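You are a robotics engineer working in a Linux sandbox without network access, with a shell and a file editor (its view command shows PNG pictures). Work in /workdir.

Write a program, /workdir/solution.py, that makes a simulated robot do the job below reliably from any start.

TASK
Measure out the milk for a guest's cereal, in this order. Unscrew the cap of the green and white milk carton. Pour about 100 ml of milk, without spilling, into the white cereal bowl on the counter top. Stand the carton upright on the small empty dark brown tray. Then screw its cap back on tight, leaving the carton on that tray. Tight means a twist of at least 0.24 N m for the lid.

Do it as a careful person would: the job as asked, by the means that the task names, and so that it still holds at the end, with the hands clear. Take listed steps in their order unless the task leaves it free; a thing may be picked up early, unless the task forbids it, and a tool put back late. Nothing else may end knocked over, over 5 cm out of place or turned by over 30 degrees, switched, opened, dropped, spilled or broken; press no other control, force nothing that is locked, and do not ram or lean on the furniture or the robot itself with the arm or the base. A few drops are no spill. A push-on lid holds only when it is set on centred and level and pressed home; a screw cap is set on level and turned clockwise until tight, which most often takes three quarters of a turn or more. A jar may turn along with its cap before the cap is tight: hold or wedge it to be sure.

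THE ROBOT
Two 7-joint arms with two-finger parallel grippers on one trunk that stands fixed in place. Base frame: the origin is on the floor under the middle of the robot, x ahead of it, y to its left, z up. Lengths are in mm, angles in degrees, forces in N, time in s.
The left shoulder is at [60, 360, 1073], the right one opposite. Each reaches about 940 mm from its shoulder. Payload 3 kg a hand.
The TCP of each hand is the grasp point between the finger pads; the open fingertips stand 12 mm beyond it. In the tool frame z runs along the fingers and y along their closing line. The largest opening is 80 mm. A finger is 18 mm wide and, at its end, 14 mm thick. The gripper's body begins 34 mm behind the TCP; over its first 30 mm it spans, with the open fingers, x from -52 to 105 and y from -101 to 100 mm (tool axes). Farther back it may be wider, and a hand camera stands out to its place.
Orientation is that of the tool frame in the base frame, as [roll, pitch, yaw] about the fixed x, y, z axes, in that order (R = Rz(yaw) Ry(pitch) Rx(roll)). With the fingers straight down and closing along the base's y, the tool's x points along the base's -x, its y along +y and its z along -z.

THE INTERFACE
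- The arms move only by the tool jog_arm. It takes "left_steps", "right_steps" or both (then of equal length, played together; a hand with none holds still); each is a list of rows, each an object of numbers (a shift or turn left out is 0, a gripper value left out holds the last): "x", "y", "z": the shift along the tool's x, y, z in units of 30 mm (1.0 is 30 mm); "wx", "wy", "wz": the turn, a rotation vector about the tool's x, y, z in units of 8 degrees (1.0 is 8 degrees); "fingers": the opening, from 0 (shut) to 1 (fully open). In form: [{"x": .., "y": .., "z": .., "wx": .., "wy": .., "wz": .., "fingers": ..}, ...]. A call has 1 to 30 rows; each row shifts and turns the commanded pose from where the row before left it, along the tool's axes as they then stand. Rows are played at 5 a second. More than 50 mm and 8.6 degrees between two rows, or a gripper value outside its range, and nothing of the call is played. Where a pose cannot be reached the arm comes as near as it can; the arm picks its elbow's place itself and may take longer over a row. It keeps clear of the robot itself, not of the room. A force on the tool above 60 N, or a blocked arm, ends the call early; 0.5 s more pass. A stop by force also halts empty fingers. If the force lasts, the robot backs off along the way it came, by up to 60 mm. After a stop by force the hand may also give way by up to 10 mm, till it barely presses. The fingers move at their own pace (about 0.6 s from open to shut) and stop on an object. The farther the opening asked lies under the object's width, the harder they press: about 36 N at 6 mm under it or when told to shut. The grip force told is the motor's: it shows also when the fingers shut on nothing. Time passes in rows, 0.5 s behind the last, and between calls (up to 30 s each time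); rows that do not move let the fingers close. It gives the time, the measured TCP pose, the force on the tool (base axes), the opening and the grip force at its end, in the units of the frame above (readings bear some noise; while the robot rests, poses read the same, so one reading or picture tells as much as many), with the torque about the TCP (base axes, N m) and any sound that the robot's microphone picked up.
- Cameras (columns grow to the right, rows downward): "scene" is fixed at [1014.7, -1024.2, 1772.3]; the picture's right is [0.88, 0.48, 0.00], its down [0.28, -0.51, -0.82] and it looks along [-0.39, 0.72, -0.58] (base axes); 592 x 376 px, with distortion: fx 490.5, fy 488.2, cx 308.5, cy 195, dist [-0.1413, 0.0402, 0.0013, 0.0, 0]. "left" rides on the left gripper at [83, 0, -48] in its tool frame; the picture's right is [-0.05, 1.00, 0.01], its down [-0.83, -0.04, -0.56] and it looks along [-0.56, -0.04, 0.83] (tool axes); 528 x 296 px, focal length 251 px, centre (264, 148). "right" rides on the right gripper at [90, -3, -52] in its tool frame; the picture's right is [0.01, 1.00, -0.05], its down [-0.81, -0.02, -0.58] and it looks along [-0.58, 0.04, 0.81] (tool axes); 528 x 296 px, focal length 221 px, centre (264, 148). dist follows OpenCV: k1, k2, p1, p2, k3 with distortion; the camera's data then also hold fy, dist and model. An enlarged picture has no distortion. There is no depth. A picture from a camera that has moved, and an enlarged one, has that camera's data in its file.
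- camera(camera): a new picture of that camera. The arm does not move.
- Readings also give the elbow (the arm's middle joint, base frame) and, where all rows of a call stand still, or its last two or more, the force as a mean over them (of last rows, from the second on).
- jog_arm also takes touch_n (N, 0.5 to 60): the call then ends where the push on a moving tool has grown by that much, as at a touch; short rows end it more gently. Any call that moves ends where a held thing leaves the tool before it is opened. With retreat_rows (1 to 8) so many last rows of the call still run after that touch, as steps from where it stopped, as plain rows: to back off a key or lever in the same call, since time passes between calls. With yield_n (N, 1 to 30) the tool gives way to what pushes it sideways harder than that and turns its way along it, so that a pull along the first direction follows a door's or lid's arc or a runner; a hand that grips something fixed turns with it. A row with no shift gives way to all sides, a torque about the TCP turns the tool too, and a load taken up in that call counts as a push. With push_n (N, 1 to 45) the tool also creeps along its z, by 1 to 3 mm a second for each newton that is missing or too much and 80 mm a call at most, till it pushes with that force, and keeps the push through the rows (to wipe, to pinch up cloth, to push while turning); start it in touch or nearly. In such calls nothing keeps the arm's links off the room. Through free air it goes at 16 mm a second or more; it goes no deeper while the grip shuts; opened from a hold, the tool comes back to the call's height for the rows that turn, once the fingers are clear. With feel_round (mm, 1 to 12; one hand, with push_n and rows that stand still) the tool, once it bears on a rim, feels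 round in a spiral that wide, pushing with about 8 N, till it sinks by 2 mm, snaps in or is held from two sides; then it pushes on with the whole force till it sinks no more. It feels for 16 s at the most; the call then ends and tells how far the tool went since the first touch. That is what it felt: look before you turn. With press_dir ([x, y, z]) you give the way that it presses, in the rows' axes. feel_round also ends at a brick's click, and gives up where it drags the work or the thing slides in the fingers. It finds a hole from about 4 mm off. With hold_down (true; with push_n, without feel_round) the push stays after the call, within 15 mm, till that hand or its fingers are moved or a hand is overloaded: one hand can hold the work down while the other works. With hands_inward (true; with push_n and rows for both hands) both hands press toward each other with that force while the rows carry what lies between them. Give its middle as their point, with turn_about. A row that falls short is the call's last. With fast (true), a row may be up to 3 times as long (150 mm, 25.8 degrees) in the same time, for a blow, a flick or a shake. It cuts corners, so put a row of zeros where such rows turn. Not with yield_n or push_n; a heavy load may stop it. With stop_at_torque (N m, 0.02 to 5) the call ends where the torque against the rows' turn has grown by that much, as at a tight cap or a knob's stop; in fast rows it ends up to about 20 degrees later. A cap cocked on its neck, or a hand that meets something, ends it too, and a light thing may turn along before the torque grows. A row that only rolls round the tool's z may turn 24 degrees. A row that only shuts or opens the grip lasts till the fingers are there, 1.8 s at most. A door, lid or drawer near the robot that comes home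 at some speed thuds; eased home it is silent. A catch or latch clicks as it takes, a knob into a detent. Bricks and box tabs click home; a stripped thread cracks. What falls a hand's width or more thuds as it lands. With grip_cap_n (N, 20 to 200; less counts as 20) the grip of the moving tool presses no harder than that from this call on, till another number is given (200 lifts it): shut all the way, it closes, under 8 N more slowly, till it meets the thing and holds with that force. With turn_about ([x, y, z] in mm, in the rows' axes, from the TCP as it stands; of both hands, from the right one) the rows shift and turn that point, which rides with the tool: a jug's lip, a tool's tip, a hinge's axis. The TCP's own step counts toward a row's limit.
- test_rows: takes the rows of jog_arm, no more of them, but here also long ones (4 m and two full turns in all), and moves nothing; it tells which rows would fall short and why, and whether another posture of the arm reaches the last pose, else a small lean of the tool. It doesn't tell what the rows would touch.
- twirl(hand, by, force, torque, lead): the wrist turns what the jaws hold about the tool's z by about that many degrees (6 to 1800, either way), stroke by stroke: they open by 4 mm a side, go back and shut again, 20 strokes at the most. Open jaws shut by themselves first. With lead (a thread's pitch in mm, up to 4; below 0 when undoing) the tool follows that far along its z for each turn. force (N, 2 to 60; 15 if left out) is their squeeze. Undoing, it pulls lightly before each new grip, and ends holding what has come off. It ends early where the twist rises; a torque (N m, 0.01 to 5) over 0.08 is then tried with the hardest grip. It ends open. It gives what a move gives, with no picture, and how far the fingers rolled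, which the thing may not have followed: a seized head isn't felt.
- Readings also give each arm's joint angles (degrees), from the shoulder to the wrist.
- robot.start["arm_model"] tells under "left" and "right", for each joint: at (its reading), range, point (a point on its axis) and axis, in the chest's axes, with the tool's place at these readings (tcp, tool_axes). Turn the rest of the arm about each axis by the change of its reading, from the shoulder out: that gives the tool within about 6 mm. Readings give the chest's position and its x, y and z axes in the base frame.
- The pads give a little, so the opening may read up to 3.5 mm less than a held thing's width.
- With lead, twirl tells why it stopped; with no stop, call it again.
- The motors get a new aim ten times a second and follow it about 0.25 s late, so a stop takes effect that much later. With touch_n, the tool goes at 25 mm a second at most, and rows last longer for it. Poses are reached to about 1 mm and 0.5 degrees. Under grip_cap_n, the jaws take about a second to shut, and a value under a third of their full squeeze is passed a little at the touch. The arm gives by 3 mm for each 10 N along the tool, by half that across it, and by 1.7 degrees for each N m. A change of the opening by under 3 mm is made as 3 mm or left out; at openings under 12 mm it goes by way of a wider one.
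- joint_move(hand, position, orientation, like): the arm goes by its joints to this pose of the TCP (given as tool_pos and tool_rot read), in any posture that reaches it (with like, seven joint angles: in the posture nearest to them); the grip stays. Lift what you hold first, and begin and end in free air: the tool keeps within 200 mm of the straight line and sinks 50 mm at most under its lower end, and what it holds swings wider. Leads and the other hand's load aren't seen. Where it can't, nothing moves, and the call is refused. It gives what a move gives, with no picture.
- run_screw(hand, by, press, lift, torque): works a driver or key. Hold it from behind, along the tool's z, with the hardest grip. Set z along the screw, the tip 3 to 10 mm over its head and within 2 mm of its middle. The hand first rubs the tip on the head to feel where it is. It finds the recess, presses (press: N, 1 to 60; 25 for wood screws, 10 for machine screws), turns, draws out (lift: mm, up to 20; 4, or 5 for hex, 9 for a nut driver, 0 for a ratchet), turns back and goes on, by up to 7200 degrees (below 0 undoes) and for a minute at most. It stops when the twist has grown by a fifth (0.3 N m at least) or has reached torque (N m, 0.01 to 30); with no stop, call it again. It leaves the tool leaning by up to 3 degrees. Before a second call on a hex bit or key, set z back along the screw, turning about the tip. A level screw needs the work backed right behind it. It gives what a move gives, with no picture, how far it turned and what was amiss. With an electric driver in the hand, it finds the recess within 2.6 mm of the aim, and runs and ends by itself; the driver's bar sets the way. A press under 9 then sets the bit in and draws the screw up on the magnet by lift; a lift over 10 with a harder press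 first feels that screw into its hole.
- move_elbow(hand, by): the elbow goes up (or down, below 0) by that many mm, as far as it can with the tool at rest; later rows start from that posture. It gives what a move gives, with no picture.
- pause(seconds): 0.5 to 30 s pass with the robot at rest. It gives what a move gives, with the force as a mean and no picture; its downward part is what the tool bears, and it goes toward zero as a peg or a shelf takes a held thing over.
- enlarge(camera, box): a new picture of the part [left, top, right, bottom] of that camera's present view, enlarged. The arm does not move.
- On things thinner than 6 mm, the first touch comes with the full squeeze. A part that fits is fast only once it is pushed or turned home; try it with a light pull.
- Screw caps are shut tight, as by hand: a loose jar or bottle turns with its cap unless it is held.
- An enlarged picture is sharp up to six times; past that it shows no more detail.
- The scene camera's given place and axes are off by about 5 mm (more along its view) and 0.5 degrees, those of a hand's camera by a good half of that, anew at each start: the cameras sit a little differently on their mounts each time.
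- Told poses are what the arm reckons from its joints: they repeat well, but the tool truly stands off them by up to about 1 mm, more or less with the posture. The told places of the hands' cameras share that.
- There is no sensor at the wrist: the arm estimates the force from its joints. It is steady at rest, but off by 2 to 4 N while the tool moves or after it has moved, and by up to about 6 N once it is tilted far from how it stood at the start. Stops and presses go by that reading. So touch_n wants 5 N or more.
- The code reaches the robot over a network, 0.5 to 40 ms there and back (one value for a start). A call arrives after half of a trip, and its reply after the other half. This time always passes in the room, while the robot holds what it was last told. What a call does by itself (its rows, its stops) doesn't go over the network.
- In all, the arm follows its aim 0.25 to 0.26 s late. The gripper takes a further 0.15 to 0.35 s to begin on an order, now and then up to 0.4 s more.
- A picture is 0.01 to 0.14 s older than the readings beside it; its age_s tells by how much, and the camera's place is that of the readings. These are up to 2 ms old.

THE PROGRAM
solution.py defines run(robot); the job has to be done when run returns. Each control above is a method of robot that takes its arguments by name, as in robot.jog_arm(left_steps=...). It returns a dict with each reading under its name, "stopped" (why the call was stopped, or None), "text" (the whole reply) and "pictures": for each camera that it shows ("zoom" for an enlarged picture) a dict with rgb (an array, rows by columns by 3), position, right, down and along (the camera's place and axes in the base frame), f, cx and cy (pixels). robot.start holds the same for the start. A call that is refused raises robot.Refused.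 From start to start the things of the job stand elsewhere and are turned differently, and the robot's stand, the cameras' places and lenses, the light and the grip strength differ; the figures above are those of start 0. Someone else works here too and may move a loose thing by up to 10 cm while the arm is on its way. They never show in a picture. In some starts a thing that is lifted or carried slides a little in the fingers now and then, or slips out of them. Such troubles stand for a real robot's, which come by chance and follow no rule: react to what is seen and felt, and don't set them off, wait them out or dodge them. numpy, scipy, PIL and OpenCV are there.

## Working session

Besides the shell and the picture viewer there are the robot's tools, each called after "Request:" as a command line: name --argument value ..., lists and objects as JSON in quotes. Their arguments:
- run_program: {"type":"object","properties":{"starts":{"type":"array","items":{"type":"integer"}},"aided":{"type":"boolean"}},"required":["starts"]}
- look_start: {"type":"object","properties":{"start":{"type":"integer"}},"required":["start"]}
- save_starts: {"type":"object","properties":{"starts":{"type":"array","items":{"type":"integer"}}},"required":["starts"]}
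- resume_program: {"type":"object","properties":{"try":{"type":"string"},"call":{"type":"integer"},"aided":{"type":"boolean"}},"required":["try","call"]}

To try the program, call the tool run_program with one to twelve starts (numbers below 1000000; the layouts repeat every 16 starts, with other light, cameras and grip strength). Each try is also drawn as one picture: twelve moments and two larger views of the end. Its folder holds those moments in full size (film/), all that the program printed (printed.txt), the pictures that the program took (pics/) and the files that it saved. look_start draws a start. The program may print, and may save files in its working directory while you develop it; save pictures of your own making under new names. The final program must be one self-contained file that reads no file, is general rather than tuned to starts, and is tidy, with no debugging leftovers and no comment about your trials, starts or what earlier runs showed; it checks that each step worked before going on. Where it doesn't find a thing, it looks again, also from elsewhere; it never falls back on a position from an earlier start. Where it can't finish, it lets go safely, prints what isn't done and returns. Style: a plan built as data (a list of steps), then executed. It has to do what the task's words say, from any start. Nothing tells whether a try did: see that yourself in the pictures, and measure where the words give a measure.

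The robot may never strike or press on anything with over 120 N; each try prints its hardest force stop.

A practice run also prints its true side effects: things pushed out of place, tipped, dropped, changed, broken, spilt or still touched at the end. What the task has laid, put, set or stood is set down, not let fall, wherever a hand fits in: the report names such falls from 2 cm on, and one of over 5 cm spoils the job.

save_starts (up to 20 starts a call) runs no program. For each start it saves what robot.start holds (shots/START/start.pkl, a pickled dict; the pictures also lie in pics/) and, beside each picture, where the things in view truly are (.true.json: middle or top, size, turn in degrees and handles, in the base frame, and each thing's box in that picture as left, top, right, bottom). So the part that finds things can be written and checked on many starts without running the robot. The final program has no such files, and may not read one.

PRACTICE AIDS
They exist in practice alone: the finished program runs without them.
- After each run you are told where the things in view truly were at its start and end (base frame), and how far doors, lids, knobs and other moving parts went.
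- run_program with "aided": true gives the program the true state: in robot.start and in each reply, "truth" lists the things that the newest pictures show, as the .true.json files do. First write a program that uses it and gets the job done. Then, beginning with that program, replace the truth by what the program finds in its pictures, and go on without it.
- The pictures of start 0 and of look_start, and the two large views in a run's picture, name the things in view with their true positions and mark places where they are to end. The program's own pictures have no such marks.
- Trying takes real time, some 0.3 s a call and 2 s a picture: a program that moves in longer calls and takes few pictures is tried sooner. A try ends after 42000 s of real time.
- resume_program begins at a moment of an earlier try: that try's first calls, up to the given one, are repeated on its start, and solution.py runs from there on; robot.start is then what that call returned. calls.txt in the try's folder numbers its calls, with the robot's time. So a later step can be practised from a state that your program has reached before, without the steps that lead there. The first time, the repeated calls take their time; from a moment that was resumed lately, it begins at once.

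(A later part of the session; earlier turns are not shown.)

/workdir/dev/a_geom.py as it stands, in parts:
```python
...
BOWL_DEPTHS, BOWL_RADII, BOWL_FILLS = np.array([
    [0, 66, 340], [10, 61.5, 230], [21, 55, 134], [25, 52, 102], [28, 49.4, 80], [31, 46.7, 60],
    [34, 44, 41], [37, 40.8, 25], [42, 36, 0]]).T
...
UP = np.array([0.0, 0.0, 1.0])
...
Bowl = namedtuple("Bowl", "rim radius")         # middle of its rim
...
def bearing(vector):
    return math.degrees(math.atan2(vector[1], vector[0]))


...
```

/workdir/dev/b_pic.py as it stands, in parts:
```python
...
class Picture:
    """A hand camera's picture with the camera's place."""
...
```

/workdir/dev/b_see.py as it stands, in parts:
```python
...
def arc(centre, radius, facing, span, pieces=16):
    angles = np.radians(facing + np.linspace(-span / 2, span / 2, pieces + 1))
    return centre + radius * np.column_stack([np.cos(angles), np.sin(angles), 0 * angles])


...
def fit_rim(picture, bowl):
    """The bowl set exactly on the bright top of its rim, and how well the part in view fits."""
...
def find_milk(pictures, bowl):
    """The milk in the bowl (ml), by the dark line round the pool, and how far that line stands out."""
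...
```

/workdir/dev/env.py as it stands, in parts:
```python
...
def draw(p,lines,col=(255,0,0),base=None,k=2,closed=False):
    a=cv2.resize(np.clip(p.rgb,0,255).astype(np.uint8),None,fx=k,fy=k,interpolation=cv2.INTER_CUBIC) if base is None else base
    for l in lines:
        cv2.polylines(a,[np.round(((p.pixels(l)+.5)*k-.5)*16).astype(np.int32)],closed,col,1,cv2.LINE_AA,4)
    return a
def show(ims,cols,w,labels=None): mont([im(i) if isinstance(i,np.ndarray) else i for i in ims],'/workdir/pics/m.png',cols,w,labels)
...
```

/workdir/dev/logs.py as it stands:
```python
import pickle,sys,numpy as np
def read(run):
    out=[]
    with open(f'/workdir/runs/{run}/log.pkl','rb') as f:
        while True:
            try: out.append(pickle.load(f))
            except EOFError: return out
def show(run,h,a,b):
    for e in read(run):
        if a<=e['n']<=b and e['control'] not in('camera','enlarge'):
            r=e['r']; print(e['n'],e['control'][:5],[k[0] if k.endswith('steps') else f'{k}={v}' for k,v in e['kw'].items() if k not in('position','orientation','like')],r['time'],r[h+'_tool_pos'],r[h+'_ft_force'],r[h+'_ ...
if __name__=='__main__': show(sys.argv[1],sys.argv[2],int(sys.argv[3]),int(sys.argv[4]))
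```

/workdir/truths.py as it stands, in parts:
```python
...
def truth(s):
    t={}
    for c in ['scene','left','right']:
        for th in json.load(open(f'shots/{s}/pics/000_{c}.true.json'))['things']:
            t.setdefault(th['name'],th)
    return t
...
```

Request:
run_program --starts '[5008,5009,5014,5020,7203,7204,7207,7209,31010,31013,31016,31019]'

```text
start 5008: the program ran to its end; ended at 194 s after 131 calls; force stops 0; side effects: none; picture: runs/023_start5008/film.png
truly, at the start (base frame, mm): milk carton middle [582.0, -146.0, 1000.0], turned -30.0 degrees; cereal bowl middle [772.0, -278.0, 913.0], turned 79.0 degrees; bill tray middle [554.0, 214.0, 890.0], turned -77.0 degrees; lid middle [582.0, -146.0, 1115.0], turned -30.0 degrees
truly, at the end (base frame, mm): milk carton middle [554.0, 219.0, 1004.0], turned 12.0 degrees; cereal bowl middle [772.0, -278.0, 913.0], turned 79.0 degrees; bill tray middle [554.0, 214.0, 890.0], turned -77.0 degrees; lid middle [554.0, 219.0, 1119.0], turned 91.0 degrees; breakfast plate middle [565.0, 211.0, 769.0], turned 6.0 degrees; butter portion middle [751.0, 285.0, 907.0], turned -144.0 degrees; butter portion middle [751.0, 285.0, 896.0], turned -67.0 degrees; butter portion middle [726.0, 346.0, 896.0], turned 153.0 degrees; butter portion middle [716.0, 405.0, 896.0], turned 9.0 degrees; bread plate middle [549.0, 426.0, 785.0], turned 119.0 degrees; butter tray middle [761.0, 363.0, 900.0], turned -78.0 degrees; butter portion middle [806.0, 245.0, 896.0], turned 21.0 degrees; butter portion middle [780.0, 367.0, 919.0], turned -87.0 degrees; butter portion middle [780.0, 367.0, 907.0], turned -88.0 degrees; breakfast plate middle [570.0, -95.0, 828.0], turned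 43.0 degrees; butter portion middle [802.0, 311.0, 896.0], turned -112.0 degrees
truly, parts that move: single dispenser knob turns from 0 (shut) to 360 (open) degrees: -0 at the start, -0 to -0 on the way, -0 at the end; left dispenser knob turns from 0 (shut) to 360 (open) degrees: 0 at the start, 0 to 0 on the way, 0 at the end; right dispenser knob turns from 0 (shut) to 360 (open) degrees: 0 at the start, 0 to 0 on the way, 0 at the end
Done, with about 96 ml of milk in the bowl.

start 5009: the program ran to its end; ended at 220 s after 139 calls; force stops 0; side effects: none; picture: runs/023_start5009/film.png
truly, at the start (base frame, mm): milk carton middle [578.0, -55.0, 1004.0], turned 88.0 degrees; cereal bowl middle [740.0, -105.0, 917.0], turned -180.0 degrees; bill tray middle [639.0, 157.0, 893.0], turned -99.0 degrees; lid middle [578.0, -55.0, 1118.0], turned 88.0 degrees
truly, at the end (base frame, mm): milk carton middle [649.0, 155.0, 1008.0], turned 81.0 degrees; cereal bowl middle [740.0, -105.0, 917.0], turned -180.0 degrees; bill tray middle [639.0, 155.0, 893.0], turned -99.0 degrees; lid middle [649.0, 155.0, 1122.0], turned -166.0 degrees; butter portion middle [782.0, 282.0, 899.0], turned 27.0 degrees; butter portion middle [808.0, 229.0, 899.0], turned 170.0 degrees; butter portion middle [751.0, 346.0, 899.0], turned 152.0 degrees; butter portion middle [852.0, 178.0, 911.0], turned -126.0 degrees; butter tray middle [837.0, 256.0, 903.0], turned -61.0 degrees; butter portion middle [852.0, 178.0, 899.0], turned -49.0 degrees; butter portion middle [854.0, 266.0, 923.0], turned -69.0 degrees; butter portion middle [826.0, 325.0, 911.0], turned -114.0 degrees; butter portion middle [854.0, 266.0, 911.0], turned -70.0 degrees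; butter portion middle [826.0, 325.0, 899.0], turned 123.0 degrees; butter portion middle [854.0, 266.0, 899.0], turned 124.0 degrees; butter portion middle [892.0, 218.0, 899.0], turned -95.0 degrees
Done, with about 96 ml of milk in the bowl.

start 5014: the program ran to its end; ended at 202 s after 137 calls; force stops 0; side effects: none; picture: runs/023_start5014/film.png
truly, at the start (base frame, mm): milk carton middle [518.0, -51.0, 994.0], turned 36.0 degrees; cereal bowl middle [701.0, -19.0, 907.0], turned 179.0 degrees; bill tray middle [549.0, 172.0, 883.0], turned 95.0 degrees; lid middle [518.0, -51.0, 1108.0], turned 36.0 degrees; single cereal hopper middle [951.0, -437.0, 1214.0], turned -71.0 degrees; single dispenser knob middle [890.0, -458.0, 1069.0], turned to -0.0 degrees (shut 0.0, open 360.0)
truly, at the end (base frame, mm): milk carton middle [550.0, 175.0, 997.0], turned 94.0 degrees; cereal bowl middle [701.0, -19.0, 907.0], turned 179.0 degrees; bill tray middle [549.0, 172.0, 883.0], turned 95.0 degrees; lid middle [550.0, 175.0, 1112.0], turned 140.0 degrees; butter portion middle [765.0, 261.0, 900.0], turned -140.0 degrees; butter portion middle [734.0, 320.0, 889.0], turned 157.0 degrees; butter portion middle [765.0, 261.0, 889.0], turned -62.0 degrees; butter portion middle [721.0, 378.0, 889.0], turned 14.0 degrees; butter tray middle [768.0, 340.0, 893.0], turned -74.0 degrees; butter portion middle [787.0, 345.0, 911.0], turned -82.0 degrees; butter portion middle [821.0, 225.0, 889.0], turned 25.0 degrees; butter portion middle [787.0, 345.0, 900.0], turned -84.0 degrees; butter portion middle [707.0, 447.0, 889.0], turned 139.0 degrees; butter portion middle [787.0, 345.0, 889.0], turned 110.0 degrees; butter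 portion middle [813.0, 290.0, 889.0], turned -108.0 degrees; butter portion middle [774.0, 409.0, 900.0], turned -127.0 degrees
truly, parts that move: single dispenser knob turns from 0 (shut) to 360 (open) degrees: -0 at the start, -0 to -0 on the way, -0 at the end
Done, with about 99 ml of milk in the bowl.

start 5020: the program ran to its end; ended at 198 s after 133 calls; force stops 0; side effects: none; picture: runs/023_start5020/film.png
truly, at the start (base frame, mm): milk carton middle [551.0, -54.0, 998.0], turned -144.0 degrees; cereal bowl middle [712.0, -358.0, 911.0], turned 174.0 degrees; bill tray middle [597.0, 207.0, 887.0], turned 87.0 degrees; lid middle [551.0, -54.0, 1112.0], turned -144.0 degrees; single dispenser knob middle [904.0, -502.0, 1073.0], turned to -0.0 degrees (shut 0.0, open 360.0); single cereal hopper middle [966.0, -482.0, 1219.0], turned -72.0 degrees
truly, at the end (base frame, mm): milk carton middle [599.0, 208.0, 1002.0], turned -93.0 degrees; cereal bowl middle [712.0, -358.0, 911.0], turned 174.0 degrees; bill tray middle [597.0, 207.0, 887.0], turned 87.0 degrees; lid middle [599.0, 208.0, 1117.0], turned -32.0 degrees; butter portion middle [771.0, 275.0, 893.0], turned 146.0 degrees; butter portion middle [790.0, 212.0, 905.0], turned -150.0 degrees; breakfast plate middle [607.0, 152.0, 767.0], turned -4.0 degrees; butter portion middle [790.0, 212.0, 893.0], turned -73.0 degrees; breakfast plate middle [608.0, 152.0, 758.0], turned -153.0 degrees; butter portion middle [768.0, 335.0, 893.0], turned 3.0 degrees; breakfast plate middle [608.0, 152.0, 750.0], turned -177.0 degrees; breakfast plate middle [608.0, 152.0, 741.0], turned -111.0 degrees; butter tray middle [808.0, 289.0, 897.0], turned -85.0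 degrees; butter portion middle [828.0, 290.0, 916.0], turned -93.0 degrees; butter portion middle [767.0, 405.0, 893.0], turned 128.0 degrees; butter portion middle [828.0, 290.0, 905.0], turned -94.0 degrees
truly, parts that move: single dispenser knob turns from 0 (shut) to 360 (open) degrees: -0 at the start, -0 to -0 on the way, -0 at the end
Done, with about 99 ml of milk in the bowl.

start 7203: the program ran to its end; ended at 181 s after 129 calls; force stops 0; side effects: none; picture: runs/023_start7203/film.png
truly, at the start (base frame, mm): milk carton middle [610.0, 212.0, 1002.0], turned -154.0 degrees; cereal bowl middle [765.0, 263.0, 915.0], turned 108.0 degrees; bill tray middle [418.0, 393.0, 891.0], turned 105.0 degrees; lid middle [610.0, 212.0, 1116.0], turned -154.0 degrees; hopper lid middle [675.0, 512.0, 911.0], turned -95.0 degrees; hopper lid middle [675.0, 512.0, 895.0], turned -95.0 degrees; butter portion middle [457.0, 661.0, 908.0], turned -112.0 degrees; butter portion middle [524.0, 656.0, 897.0], turned 53.0 degrees; butter portion middle [457.0, 661.0, 897.0], turned -35.0 degrees; butter portion middle [486.0, 710.0, 897.0], turned -81.0 degrees; butter portion middle [402.0, 700.0, 897.0], turned -176.0 degrees
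truly, at the end (base frame, mm): milk carton middle [425.0, 396.0, 1006.0], turned -149.0 degrees; cereal bowl middle [765.0, 263.0, 915.0], turned 108.0 degrees; bill tray middle [418.0, 393.0, 891.0], turned 105.0 degrees; lid middle [425.0, 396.0, 1120.0], turned -42.0 degrees; breakfast plate middle [547.0, 229.0, 829.0], turned 48.0 degrees; breakfast plate middle [547.0, 229.0, 795.0], turned -86.0 degrees; butter portion middle [457.0, 661.0, 908.0], turned -112.0 degrees; breakfast plate middle [547.0, 229.0, 770.0], turned 11.0 degrees; butter portion middle [457.0, 661.0, 897.0], turned -35.0 degrees; breakfast plate middle [547.0, 230.0, 745.0], turned 4.0 degrees; butter portion middle [524.0, 656.0, 897.0], turned 53.0 degrees; butter portion middle [402.0, 700.0, 897.0], turned -176.0 degrees; hopper lid middle [675.0, 512.0, 911.0], turned -95.0 degrees; hopper lid middle [675.0, 512.0, 895.0], turned -95.0 degrees; butter portion middle [486.0, 710.0, 897.0], turned -81.0 degrees; butter tray middle [423.0, 733.0, 901.0], turned -47.0 degrees
truly, parts that move: single dispenser knob turns from 0 (shut) to 360 (open) degrees: -0 at the start, -0 to -0 on the way, -0 at the end; left dispenser knob turns from 0 (shut) to 360 (open) degrees: 0 at the start, 0 to 0 on the way, 0 at the end; right dispenser knob turns from 0 (shut) to 360 (open) degrees: 0 at the start, 0 to 0 on the way, 0 at the end
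Done, with about 97 ml of milk in the bowl.

start 7204: the program ran to its end; ended at 216 s after 144 calls; force stops 0; side effects: none; picture: runs/023_start7204/film.png
truly, at the start (base frame, mm): milk carton middle [569.0, -93.0, 989.0], turned -26.0 degrees; cereal bowl middle [613.0, -272.0, 900.0], turned -101.0 degrees; bill tray middle [607.0, 57.0, 880.0], turned -170.0 degrees; lid middle [569.0, -93.0, 1104.0], turned -26.0 degrees; single cereal hopper middle [970.0, -367.0, 1210.0], turned -66.0 degrees
truly, at the end (base frame, mm): milk carton middle [605.0, 62.0, 995.0], turned 11.0 degrees; cereal bowl middle [613.0, -272.0, 900.0], turned -101.0 degrees; bill tray middle [607.0, 57.0, 880.0], turned -170.0 degrees; lid middle [603.0, 62.0, 1109.0], turned 76.0 degrees; breakfast plate middle [550.0, -101.0, 817.0], turned -17.0 degrees; breakfast plate middle [551.0, -101.0, 808.0], turned -170.0 degrees; breakfast plate middle [551.0, -101.0, 800.0], turned -94.0 degrees; breakfast plate middle [551.0, -101.0, 791.0], turned 11.0 degrees; breakfast plate middle [550.0, -101.0, 783.0], turned -151.0 degrees; breakfast plate middle [551.0, -101.0, 775.0], turned -124.0 degrees; breakfast plate middle [551.0, -101.0, 766.0], turned 52.0 degrees; breakfast plate middle [551.0, -101.0, 758.0], turned -54.0 degrees; breakfast plate middle [551.0, -102.0, 749.0], turned 33.0 degrees; breakfast plate middle [551.0, -102.0, 741.0], turned -170.0 degrees; breakfast plate middle [551.0, -101.0, 732.0], turned -61.0 degrees; hopper lid middle [855.0, 130.0, 899.0], turned -86.0 degrees
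truly, parts that move: single dispenser knob turns from 0 (shut) to 360 (open) degrees: -0 at the start, -0 to -0 on the way, -0 at the end
Done, with about 103 ml of milk in the bowl.

start 7207: the program ran to its end; ended at 212 s after 136 calls; force stops 0; side effects: none; picture: runs/023_start7207/film.png
truly, at the start (base frame, mm): milk carton middle [579.0, -151.0, 1003.0], turned -6.0 degrees; cereal bowl middle [693.0, -372.0, 917.0], turned -30.0 degrees; bill tray middle [558.0, 281.0, 893.0], turned 99.0 degrees; lid middle [579.0, -151.0, 1118.0], turned -6.0 degrees; single dispenser knob middle [823.0, -604.0, 1079.0], turned to -0.0 degrees (shut 0.0, open 360.0); single cereal hopper middle [887.0, -589.0, 1224.0], turned -77.0 degrees
truly, at the end (base frame, mm): milk carton middle [559.0, 281.0, 1007.0], turned 8.0 degrees; cereal bowl middle [693.0, -372.0, 917.0], turned -30.0 degrees; bill tray middle [558.0, 281.0, 893.0], turned 99.0 degrees; lid middle [559.0, 281.0, 1122.0], turned 123.0 degrees; butter portion middle [757.0, 246.0, 899.0], turned 0.0 degrees; butter portion middle [759.0, 316.0, 899.0], turned 125.0 degrees; butter portion middle [756.0, 186.0, 899.0], turned 143.0 degrees; butter portion middle [772.0, 121.0, 910.0], turned -153.0 degrees; butter tray middle [794.0, 197.0, 903.0], turned -88.0 degrees; butter portion middle [772.0, 121.0, 899.0], turned -76.0 degrees; butter portion middle [814.0, 198.0, 921.0], turned -96.0 degrees; butter portion middle [816.0, 263.0, 910.0], turned -141.0 degrees; butter portion middle [814.0, 198.0, 910.0], turned -97.0 degrees; butter portion middle [816.0, 263.0, 899.0], turned 95.0 degrees; butter portion middle [814.0, 198.0, 899.0], turned 96.0 degrees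; butter portion middle [826.0, 138.0, 899.0], turned -122.0 degrees
truly, parts that move: single dispenser knob turns from 0 (shut) to 360 (open) degrees: -0 at the start, -0 to -0 on the way, -0 at the end
Done, with about 99 ml of milk in the bowl.

start 7209: the program ran to its end; ended at 228 s after 149 calls; force stops 0; side effects: none; picture: runs/023_start7209/film.png
truly, at the start (base frame, mm): milk carton middle [727.0, -88.0, 994.0], turned -93.0 degrees; cereal bowl middle [780.0, -283.0, 906.0], turned -119.0 degrees; bill tray middle [636.0, 68.0, 883.0], turned -101.0 degrees; lid middle [721.0, -88.0, 1109.0], turned -93.0 degrees
truly, at the end (base frame, mm): milk carton middle [639.0, 68.0, 997.0], turned -104.0 degrees; cereal bowl middle [780.0, -283.0, 906.0], turned -119.0 degrees; bill tray middle [638.0, 69.0, 882.0], turned -101.0 degrees; lid middle [639.0, 68.0, 1111.0], turned 3.0 degrees; butter portion middle [823.0, 193.0, 900.0], turned -156.0 degrees; butter portion middle [823.0, 193.0, 888.0], turned -79.0 degrees; breakfast plate middle [707.0, 130.0, 762.0], turned -60.0 degrees; breakfast plate middle [707.0, 130.0, 753.0], turned 152.0 degrees; butter portion middle [811.0, 258.0, 888.0], turned 140.0 degrees; breakfast plate middle [707.0, 129.0, 745.0], turned 127.0 degrees; butter portion middle [867.0, 142.0, 888.0], turned 9.0 degrees; breakfast plate middle [707.0, 130.0, 736.0], turned -166.0 degrees; butter portion middle [878.0, 207.0, 888.0], turned -124.0 degrees; butter tray middle [849.0, 267.0, 893.0], turned -91.0 degrees; butter portion middle [814.0, 318.0, 888.0], turned -3.0 degrees; butter portion middle [869.0, 267.0, 912.0], turned -99.0 degrees
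truly, parts that move: single dispenser knob turns from 0 (shut) to 360 (open) degrees: -0 at the start, -0 to -0 on the way, -0 at the end
Done, with about 106 ml of milk in the bowl.

start 31010: the program ran to its end; ended at 200 s after 126 calls; force stops 0; side effects: none; picture: runs/023_start31010/film.png
truly, at the start (base frame, mm): milk carton middle [588.0, 21.0, 1003.0], turned -121.0 degrees; cereal bowl middle [699.0, -298.0, 915.0], turned -99.0 degrees; bill tray middle [577.0, 190.0, 893.0], turned -99.0 degrees; lid middle [588.0, 21.0, 1118.0], turned -121.0 degrees
truly, at the end (base frame, mm): milk carton middle [577.0, 190.0, 1007.0], turned -99.0 degrees; cereal bowl middle [699.0, -298.0, 915.0], turned -99.0 degrees; bill tray middle [576.0, 190.0, 892.0], turned -99.0 degrees; lid middle [577.0, 190.0, 1121.0], turned -17.0 degrees; butter portion middle [739.0, 337.0, 898.0], turned 170.0 degrees; butter portion middle [712.0, 390.0, 898.0], turned 27.0 degrees; butter portion middle [782.0, 286.0, 910.0], turned -126.0 degrees; butter portion middle [782.0, 286.0, 898.0], turned -49.0 degrees; bread plate middle [540.0, 408.0, 788.0], turned 119.0 degrees; butter portion middle [682.0, 454.0, 898.0], turned 152.0 degrees; butter tray middle [767.0, 364.0, 903.0], turned -61.0 degrees; bread plate middle [540.0, 408.0, 771.0], turned 7.0 degrees; butter portion middle [785.0, 374.0, 921.0], turned -69.0 degrees; butter portion middle [785.0, 374.0, 910.0], turned -70.0 degrees; butter portion middle [785.0, 374.0, 898.0], turned 124.0 degrees; butter portion middle [757.0, 433.0, 910.0], turned -114.0 degrees
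truly, parts that move: single dispenser knob turns from 0 (shut) to 360 (open) degrees: -0 at the start, -0 to -0 on the way, -0 at the end
Done, with about 99 ml of milk in the bowl.

start 31013: the program ran to its end; ended at 186 s after 129 calls; force stops 0; side effects: none; picture: runs/023_start31013/film.png
truly, at the start (base frame, mm): milk carton middle [628.0, -59.0, 989.0], turned 22.0 degrees; cereal bowl middle [681.0, -272.0, 900.0], turned 126.0 degrees; bill tray middle [563.0, 199.0, 878.0], turned 81.0 degrees; lid middle [628.0, -59.0, 1103.0], turned 22.0 degrees
truly, at the end (base frame, mm): milk carton middle [569.0, 198.0, 993.0], turned 81.0 degrees; cereal bowl middle [681.0, -272.0, 900.0], turned 126.0 degrees; bill tray middle [563.0, 199.0, 878.0], turned 81.0 degrees; lid middle [569.0, 198.0, 1107.0], turned 118.0 degrees; butter portion middle [746.0, 309.0, 895.0], turned -171.0 degrees; butter portion middle [746.0, 309.0, 884.0], turned -94.0 degrees; butter portion middle [776.0, 248.0, 884.0], turned -6.0 degrees; butter portion middle [751.0, 375.0, 884.0], turned 125.0 degrees; butter portion middle [803.0, 308.0, 884.0], turned -140.0 degrees; butter tray middle [790.0, 374.0, 888.0], turned -106.0 degrees; butter portion middle [809.0, 369.0, 906.0], turned -114.0 degrees; butter portion middle [809.0, 369.0, 895.0], turned -115.0 degrees; butter portion middle [770.0, 432.0, 884.0], turned -18.0 degrees; butter portion middle [809.0, 369.0, 884.0], turned 79.0 degrees; butter portion middle [831.0, 430.0, 895.0], turned -159.0 degrees
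truly, parts that move: single dispenser knob turns from 0 (shut) to 360 (open) degrees: -0 at the start, -0 to -0 on the way, -0 at the end
Done, with about 108 ml of milk in the bowl.

start 31016: the program ran to its end; ended at 213 s after 129 calls; force stops 0; side effects: none; picture: runs/023_start31016/film.png
truly, at the start (base frame, mm): milk carton middle [650.0, -29.0, 996.0], turned 164.0 degrees; cereal bowl middle [697.0, -225.0, 908.0], turned -129.0 degrees; bill tray middle [606.0, 236.0, 885.0], turned 94.0 degrees; lid middle [650.0, -29.0, 1110.0], turned 164.0 degrees
truly, at the end (base frame, mm): milk carton middle [607.0, 236.0, 1000.0], turned -176.0 degrees; cereal bowl middle [697.0, -225.0, 908.0], turned -129.0 degrees; bill tray middle [605.0, 236.0, 885.0], turned 94.0 degrees; lid middle [607.0, 236.0, 1114.0], turned -84.0 degrees; breakfast plate middle [627.0, 242.0, 764.0], turned -96.0 degrees; butter portion middle [783.0, 314.0, 901.0], turned -154.0 degrees; butter portion middle [783.0, 314.0, 891.0], turned -77.0 degrees; breakfast plate middle [627.0, 242.0, 747.0], turned 91.0 degrees; butter portion middle [769.0, 378.0, 891.0], turned 143.0 degrees; butter portion middle [830.0, 265.0, 891.0], turned 11.0 degrees; butter portion middle [770.0, 439.0, 891.0], turned -1.0 degrees; butter tray middle [806.0, 389.0, 895.0], turned -88.0 degrees; butter portion middle [838.0, 330.0, 891.0], turned -122.0 degrees; butter portion middle [826.0, 390.0, 911.0], turned -97.0 degrees; butter portion middle [826.0, 390.0, 901.0], turned -98.0 degrees; butter portion middle [826.0, 390.0, 891.0], turned 96.0 degrees
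truly, parts that move: single dispenser knob turns from 0 (shut) to 360 (open) degrees: -0 at the start, -0 to -0 on the way, -0 at the end
Done, with about 103 ml of milk in the bowl.

start 31019: the program ran to its end; ended at 217 s after 132 calls; force stops 0; side effects: none; picture: runs/023_start31019/film.png
truly, at the start (base frame, mm): milk carton middle [629.0, -30.0, 994.0], turned -150.0 degrees; cereal bowl middle [757.0, -357.0, 906.0], turned -42.0 degrees; bill tray middle [571.0, 247.0, 884.0], turned -95.0 degrees; lid middle [629.0, -30.0, 1109.0], turned -150.0 degrees
truly, at the end (base frame, mm): milk carton middle [569.0, 251.0, 998.0], turned -95.0 degrees; cereal bowl middle [757.0, -357.0, 906.0], turned -42.0 degrees; bill tray middle [571.0, 247.0, 884.0], turned -95.0 degrees; lid middle [569.0, 251.0, 1113.0], turned -35.0 degrees; butter portion middle [728.0, 384.0, 889.0], turned 28.0 degrees; butter portion middle [755.0, 330.0, 889.0], turned 171.0 degrees; butter portion middle [697.0, 447.0, 889.0], turned 153.0 degrees; butter portion middle [799.0, 280.0, 899.0], turned -126.0 degrees; butter portion middle [799.0, 280.0, 889.0], turned -48.0 degrees; butter tray middle [783.0, 358.0, 894.0], turned -60.0 degrees; butter portion middle [801.0, 368.0, 910.0], turned -68.0 degrees; butter portion middle [772.0, 427.0, 899.0], turned -113.0 degrees; butter portion middle [801.0, 368.0, 899.0], turned -70.0 degrees; butter portion middle [772.0, 427.0, 889.0], turned 123.0 degrees; butter portion middle [801.0, 368.0, 889.0], turned 124.0 degrees; butter portion middle [839.0, 321.0, 889.0], turned -94.0 degrees
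truly, parts that move: single dispenser knob turns from 0 (shut) to 360 (open) degrees: -0 at the start, -0 to -0 on the way, -0 at the end
Done, with about 101 ml of milk in the bowl.
```

```bash
cd /workdir; d=runs/023_start5009; ls $d $d/film; ls $d/pics | tr '\n' ' ' | cut -c1-1500; echo; sed -n '84,140p' $d/calls.txt | cut -c1-170; cat $(ls $d/pics/*zoom*.json | tail -1)
```

```text
runs/023_start5009:
calls.txt
film
film.png
pics
printed.txt
solution.py

runs/023_start5009/film:
00_0s.png
01_14s.png
02_25s.png
03_37s.png
04_79s.png
05_91s.png
06_102s.png
07_116s.png
08_131s.png
09_149s.png
10_174s.png
11_220s.png
000_left.json 000_left.png 000_right.json 000_right.png 000_scene.json 000_scene.png 003_zoom.json 003_zoom.png 004_zoom.json 004_zoom.png 005_left.json 005_left.png 006_right.json 006_right.png 007_zoom.json 007_zoom.png 008_zoom.json 008_zoom.png 010_zoom.json 010_zoom.png 015_zoom.json 015_zoom.png 017_zoom.json 017_zoom.png 020_zoom.json 020_zoom.png 022_zoom.json 022_zoom.png 025_zoom.json 025_zoom.png 030_zoom.json 030_zoom.png 032_zoom.json 032_zoom.png 041_zoom.json 041_zoom.png 044_zoom.json 044_zoom.png 046_right.json 046_right.png 048_right.json 048_right.png 050_zoom.json 050_zoom.png 051_zoom.json 051_zoom.png 052_right.json 052_right.png 055_zoom.json 055_zoom.png 057_zoom.json 057_zoom.png 059_zoom.json 059_zoom.png 060_right.json 060_right.png 062_zoom.json 062_zoom.png 064_zoom.json 064_zoom.png 066_zoom.json 066_zoom.png 067_right.json 067_right.png 069_zoom.json 069_zoom.png 072_zoom.json 072_zoom.png 074_zoom.json 074_zoom.png 075_right.json 075_right.png 077_zoom.json 077_zoom.png 079_zoom.json 079_zoom.png 081_zoom.json 081_zoom.png 082_right.json 082_right.png 084_zoom.json 084_zoom.png 086_zoom.json 086_zoom.png 089_zoom.json 089_zoom.png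 090_right.json 090_right.png 092_zoom.json 092_zoom.png 096_zoom.json 096_zoom.png 098_zoom.json 098_zoom.png 099_right.json 099_right.png 104_zoom.json 104_zoom.png 106_zoom.json 106_zoom.png 107_right.json 107_right.png 112_zoom.json 112_zoom.png 114_zoom.json 114_zoom.png 115_right.json 115_right.png 121_zoom.json 

84 103.2 s enlarge
85 104.3 s pause
86 104.3 s enlarge
87 104.5 s camera
88 106.4 s jog_arm
89 109.7 s jog_arm
90 110.7 s pause
91 110.7 s enlarge
92 111.8 s pause
93 111.8 s enlarge
94 112.0 s camera
95 113.9 s jog_arm
96 116.2 s jog_arm
97 117.2 s pause
98 117.2 s enlarge
99 118.3 s pause
100 118.3 s enlarge
101 118.5 s camera
102 122.3 s jog_arm
103 123.0 s jog_arm
104 126.2 s jog_arm
105 127.7 s jog_arm
106 127.7 s enlarge
107 128.7 s camera
108 131.3 s jog_arm
109 131.4 s camera
110 132.3 s jog_arm
111 132.3 s camera
112 135.2 s jog_arm
113 135.2 s enlarge
114 135.9 s jog_arm
115 135.9 s enlarge
116 140.9 s jog_arm
117 142.2 s jog_arm
118 143.8 s jog_arm
119 144.5 s jog_arm
120 146.6 s jog_arm
121 146.6 s enlarge
122 148.7 s jog_arm
123 149.6 s jog_arm
124 149.6 s enlarge
125 152.5 s jog_arm
126 152.5 s enlarge
127 154.3 s jog_arm
128 157.2 s jog_arm
129 173.9 s jog_arm
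130 210.9 s twirl
131 212.6 s jog_arm
132 213.5 s jog_arm
133 213.5 s enlarge
134 214.5 s jog_arm
135 215.2 s jog_arm
136 217.3 s jog_arm
137 219.0 s jog_arm
138 219.9 s jog_arm
139 219.9 s enlarge
{"position": [585.3, 485.2, 1449.3], "right": [0.9795, 0.2017, -0.0068], "down": [0.1206, -0.5577, 0.8212], "along": [0.1619, -0.8051, -0.5706], "f": 987.6, "cx": 270.4, "cy": 317.4, "age_s": 0.037}
```

View /workdir/runs/023_start5009/film.png

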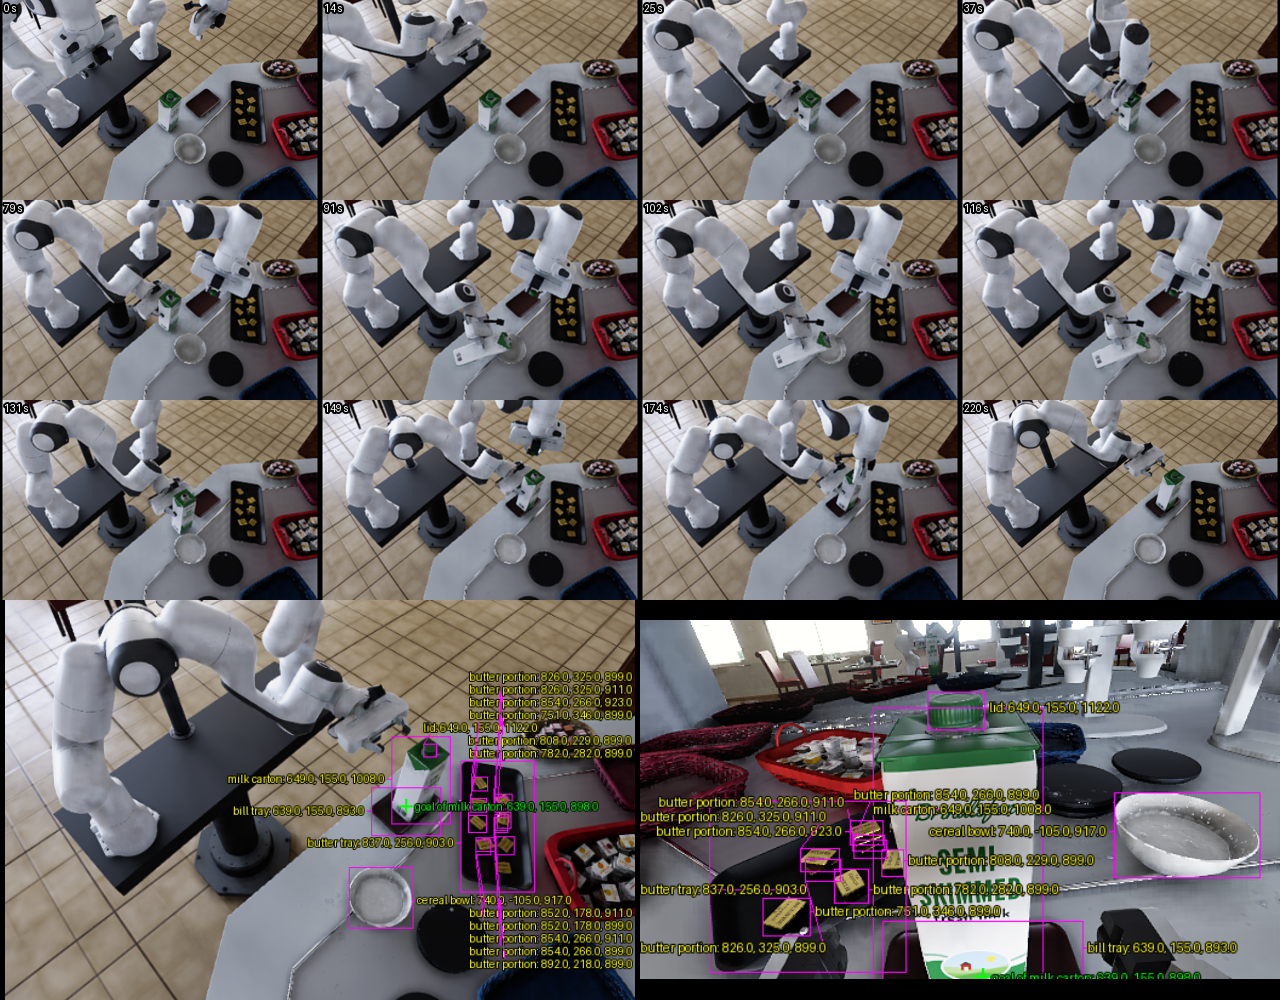

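```bash
cd /workdir; cat > dev/t_final.py <<'E'
# python3 dev/t_final.py RUNNO : clean-build check -> pics/m1.png (bowls with 80/100/120 ml ticks), pics/m.png (caps)
exec(open('/workdir/dev/env.py').read())
import glob,json,shutil
ims=[];caps=[];labs=[]
for d in sorted(glob.glob(f'runs/{sys.argv[1]}_start*')):
    s=int(d.split('start')[1]); calls=[l.split() for l in open(d+'/calls.txt') if l[0].isdigit()]
    files=[f for f in sorted(glob.glob(d+'/pics/*.png')) if '/000_' not in f]
    byc=dict(zip([int(c[0]) for c in calls if c[3] in ('camera','enlarge')],files))
    def load(n): return Picture({**json.load(open(byc[n][:-3]+'json')),'rgb':np.array(Image.open(byc[n]).convert('RGB'))})
    n=[int(c[0]) for c in calls if c[3]=='pause'][-1]+1; p=load(n)
    bowl=Bowl(np.array(truths.truth(s%16)['cereal bowl']['centre'])+28*UP,67.5); bowl=fit_rim(p,fit_rim(p,bowl)[0])[0]
    a=None; far=bearing(bowl.rim-p.position)
    for ml,col in ((80,(0,0,255)),(100,(0,200,0)),(120,(255,0,0))):
        dep=np.interp(ml,BOWL_FILLS[::-1],BOWL_DEPTHS[::-1]); r=np.interp(dep,BOWL_DEPTHS,BOWL_RADII)
        a=draw(p,[arc(bowl.rim-dep*UP,r,far+o,6,4) for o in range(-90,91,45)],col,a)
    h,w=a.shape[:2]; ims.append(a[40:h-40,w//2-300:w//2+300]); labs.append(str(s))
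    tw=[(int(c[0]),round(float(c[1])-float(b[1]))) for b,c in zip(calls,calls[1:]) if c[3]=='twirl']
    long=[(int(c[0]),round(float(c[1])-float(b[1]))) for b,c in zip(calls,calls[1:]) if c[3]=='jog_arm' and float(c[1])-float(b[1])>9]
    caps.append(load(min(k for k in byc if k>tw[-1][0])).rgb[:,100:-100])
    print(s,'ml %.0f/%.2f'%find_milk([p],bowl),'twirls',tw,'long',long,'joint moves',sum(c[3]=='joint_move' for c in calls),'pauses',sum(c[3]=='pause' for c in calls))
show(ims,4,400,labs); shutil.copy('pics/m.png','pics/m1.png'); show(caps,6,240,labs)
E
python3 dev/t_final.py 023
```

```text
31010 ml 94/0.63 twirls [(32, 42), (117, 27)] long [] joint moves 1 pauses 4
31013 ml 98/0.66 twirls [(32, 33), (120, 28)] long [] joint moves 1 pauses 4
31016 ml 102/0.27 twirls [(32, 41), (120, 27)] long [(119, 17)] joint moves 1 pauses 4
31019 ml 98/0.52 twirls [(40, 42), (123, 28)] long [] joint moves 1 pauses 4
5008 ml 98/0.51 twirls [(31, 35), (122, 28)] long [] joint moves 1 pauses 4
5009 ml 96/0.32 twirls [(31, 33), (130, 37)] long [(129, 17)] joint moves 1 pauses 6
5014 ml 94/0.62 twirls [(37, 33), (128, 28)] long [] joint moves 1 pauses 6
5020 ml 104/0.55 twirls [(31, 34), (124, 28)] long [] joint moves 1 pauses 4
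7203 ml 109/0.64 twirls [(30, 32), (120, 18)] long [] joint moves 1 pauses 4
7204 ml 109/0.69 twirls [(45, 33), (135, 28)] long [] joint moves 1 pauses 4
7207 ml 101/0.31 twirls [(32, 42), (127, 28)] long [] joint moves 1 pauses 6
7209 ml 103/0.61 twirls [(48, 40), (140, 26)] long [] joint moves 1 pauses 6
```

View /workdir/pics/m1.png

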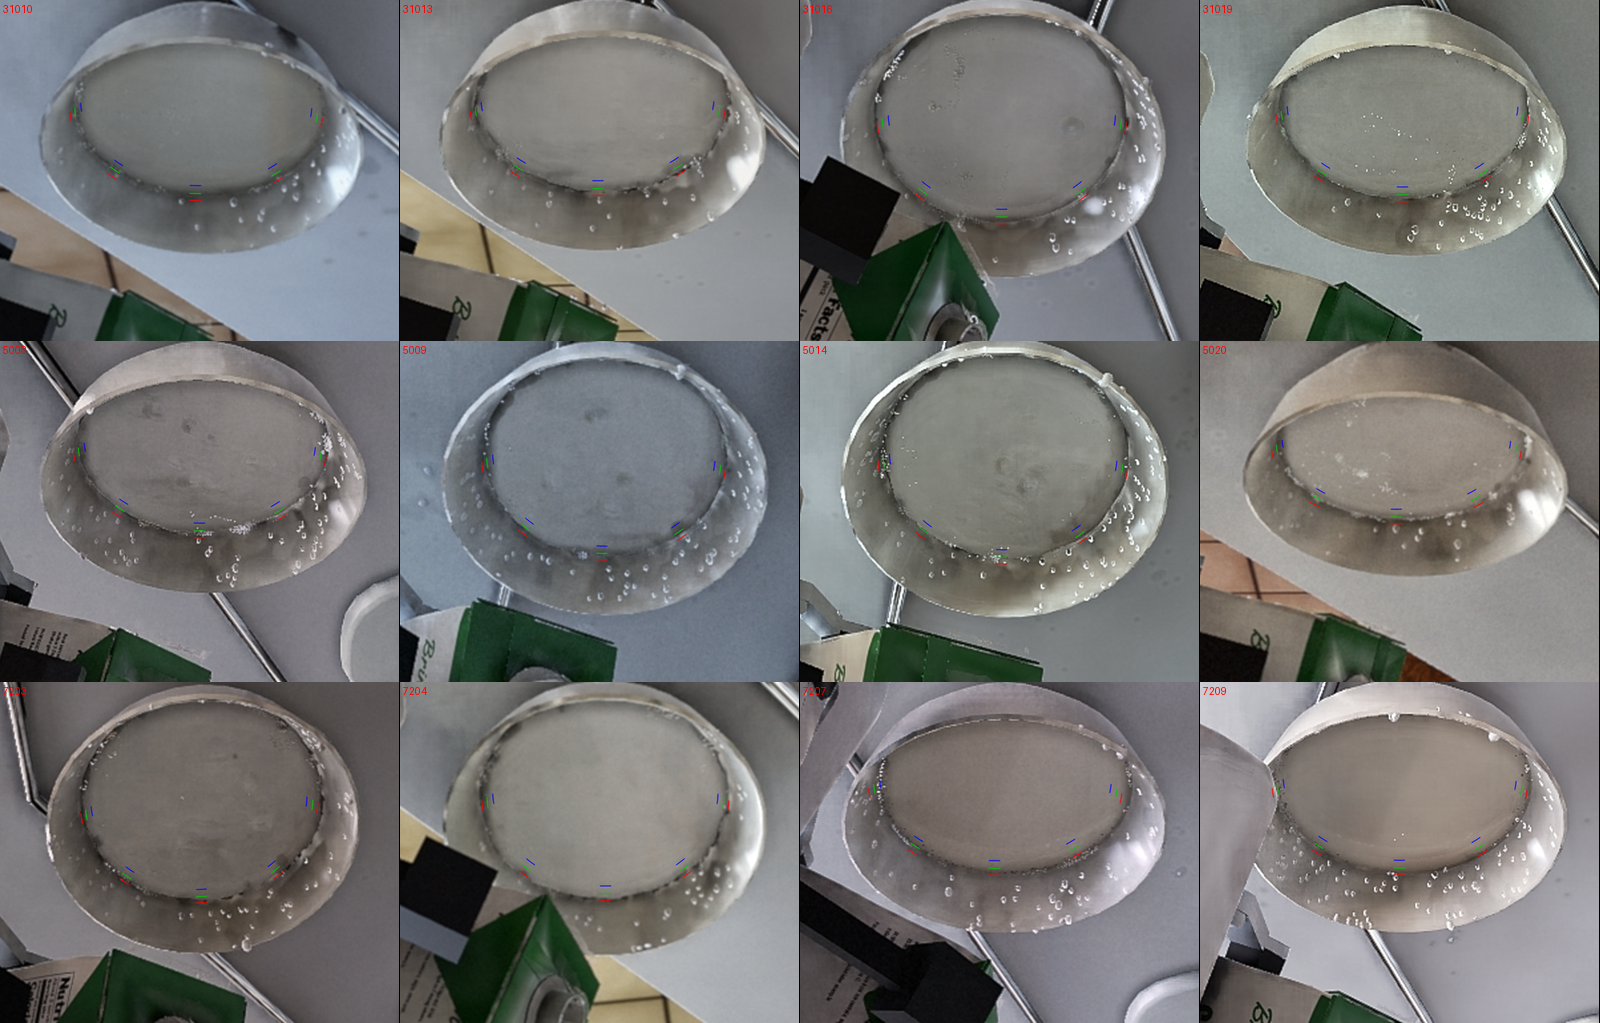

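View /workdir/pics/m.png

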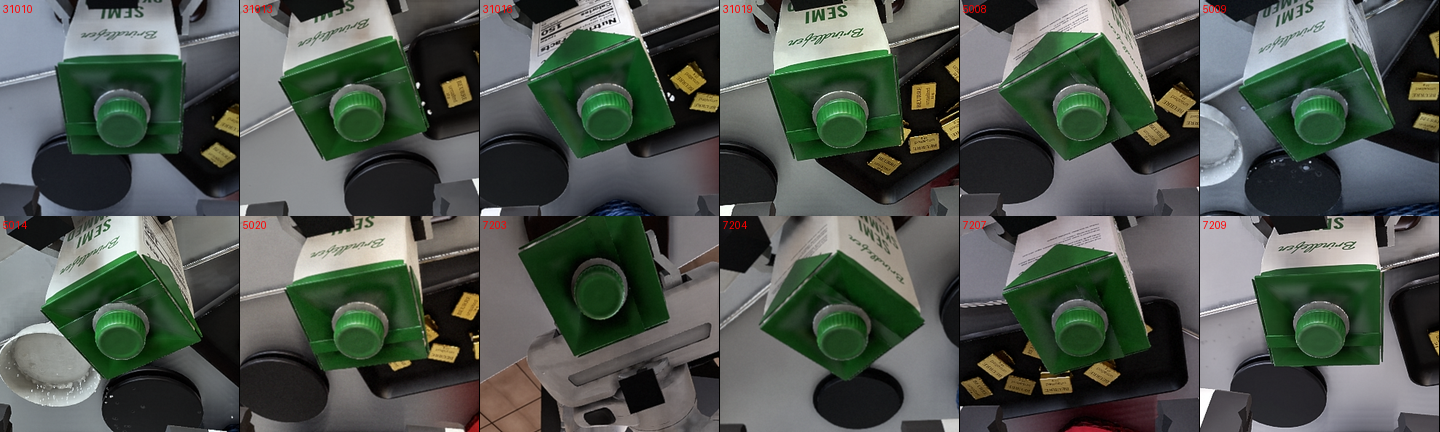

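```bash
cd /workdir; md5sum solution.py; python3 -c "print([s%16 for s in (640010,640013,640014,640015,77002,77005,77006,77007,412000,412004,412006,412009)])"
```

```text
2378e7c72759bf352968a2cd94169e2f  solution.py
[10, 13, 14, 15, 10, 13, 14, 15, 0, 4, 6, 9]
```

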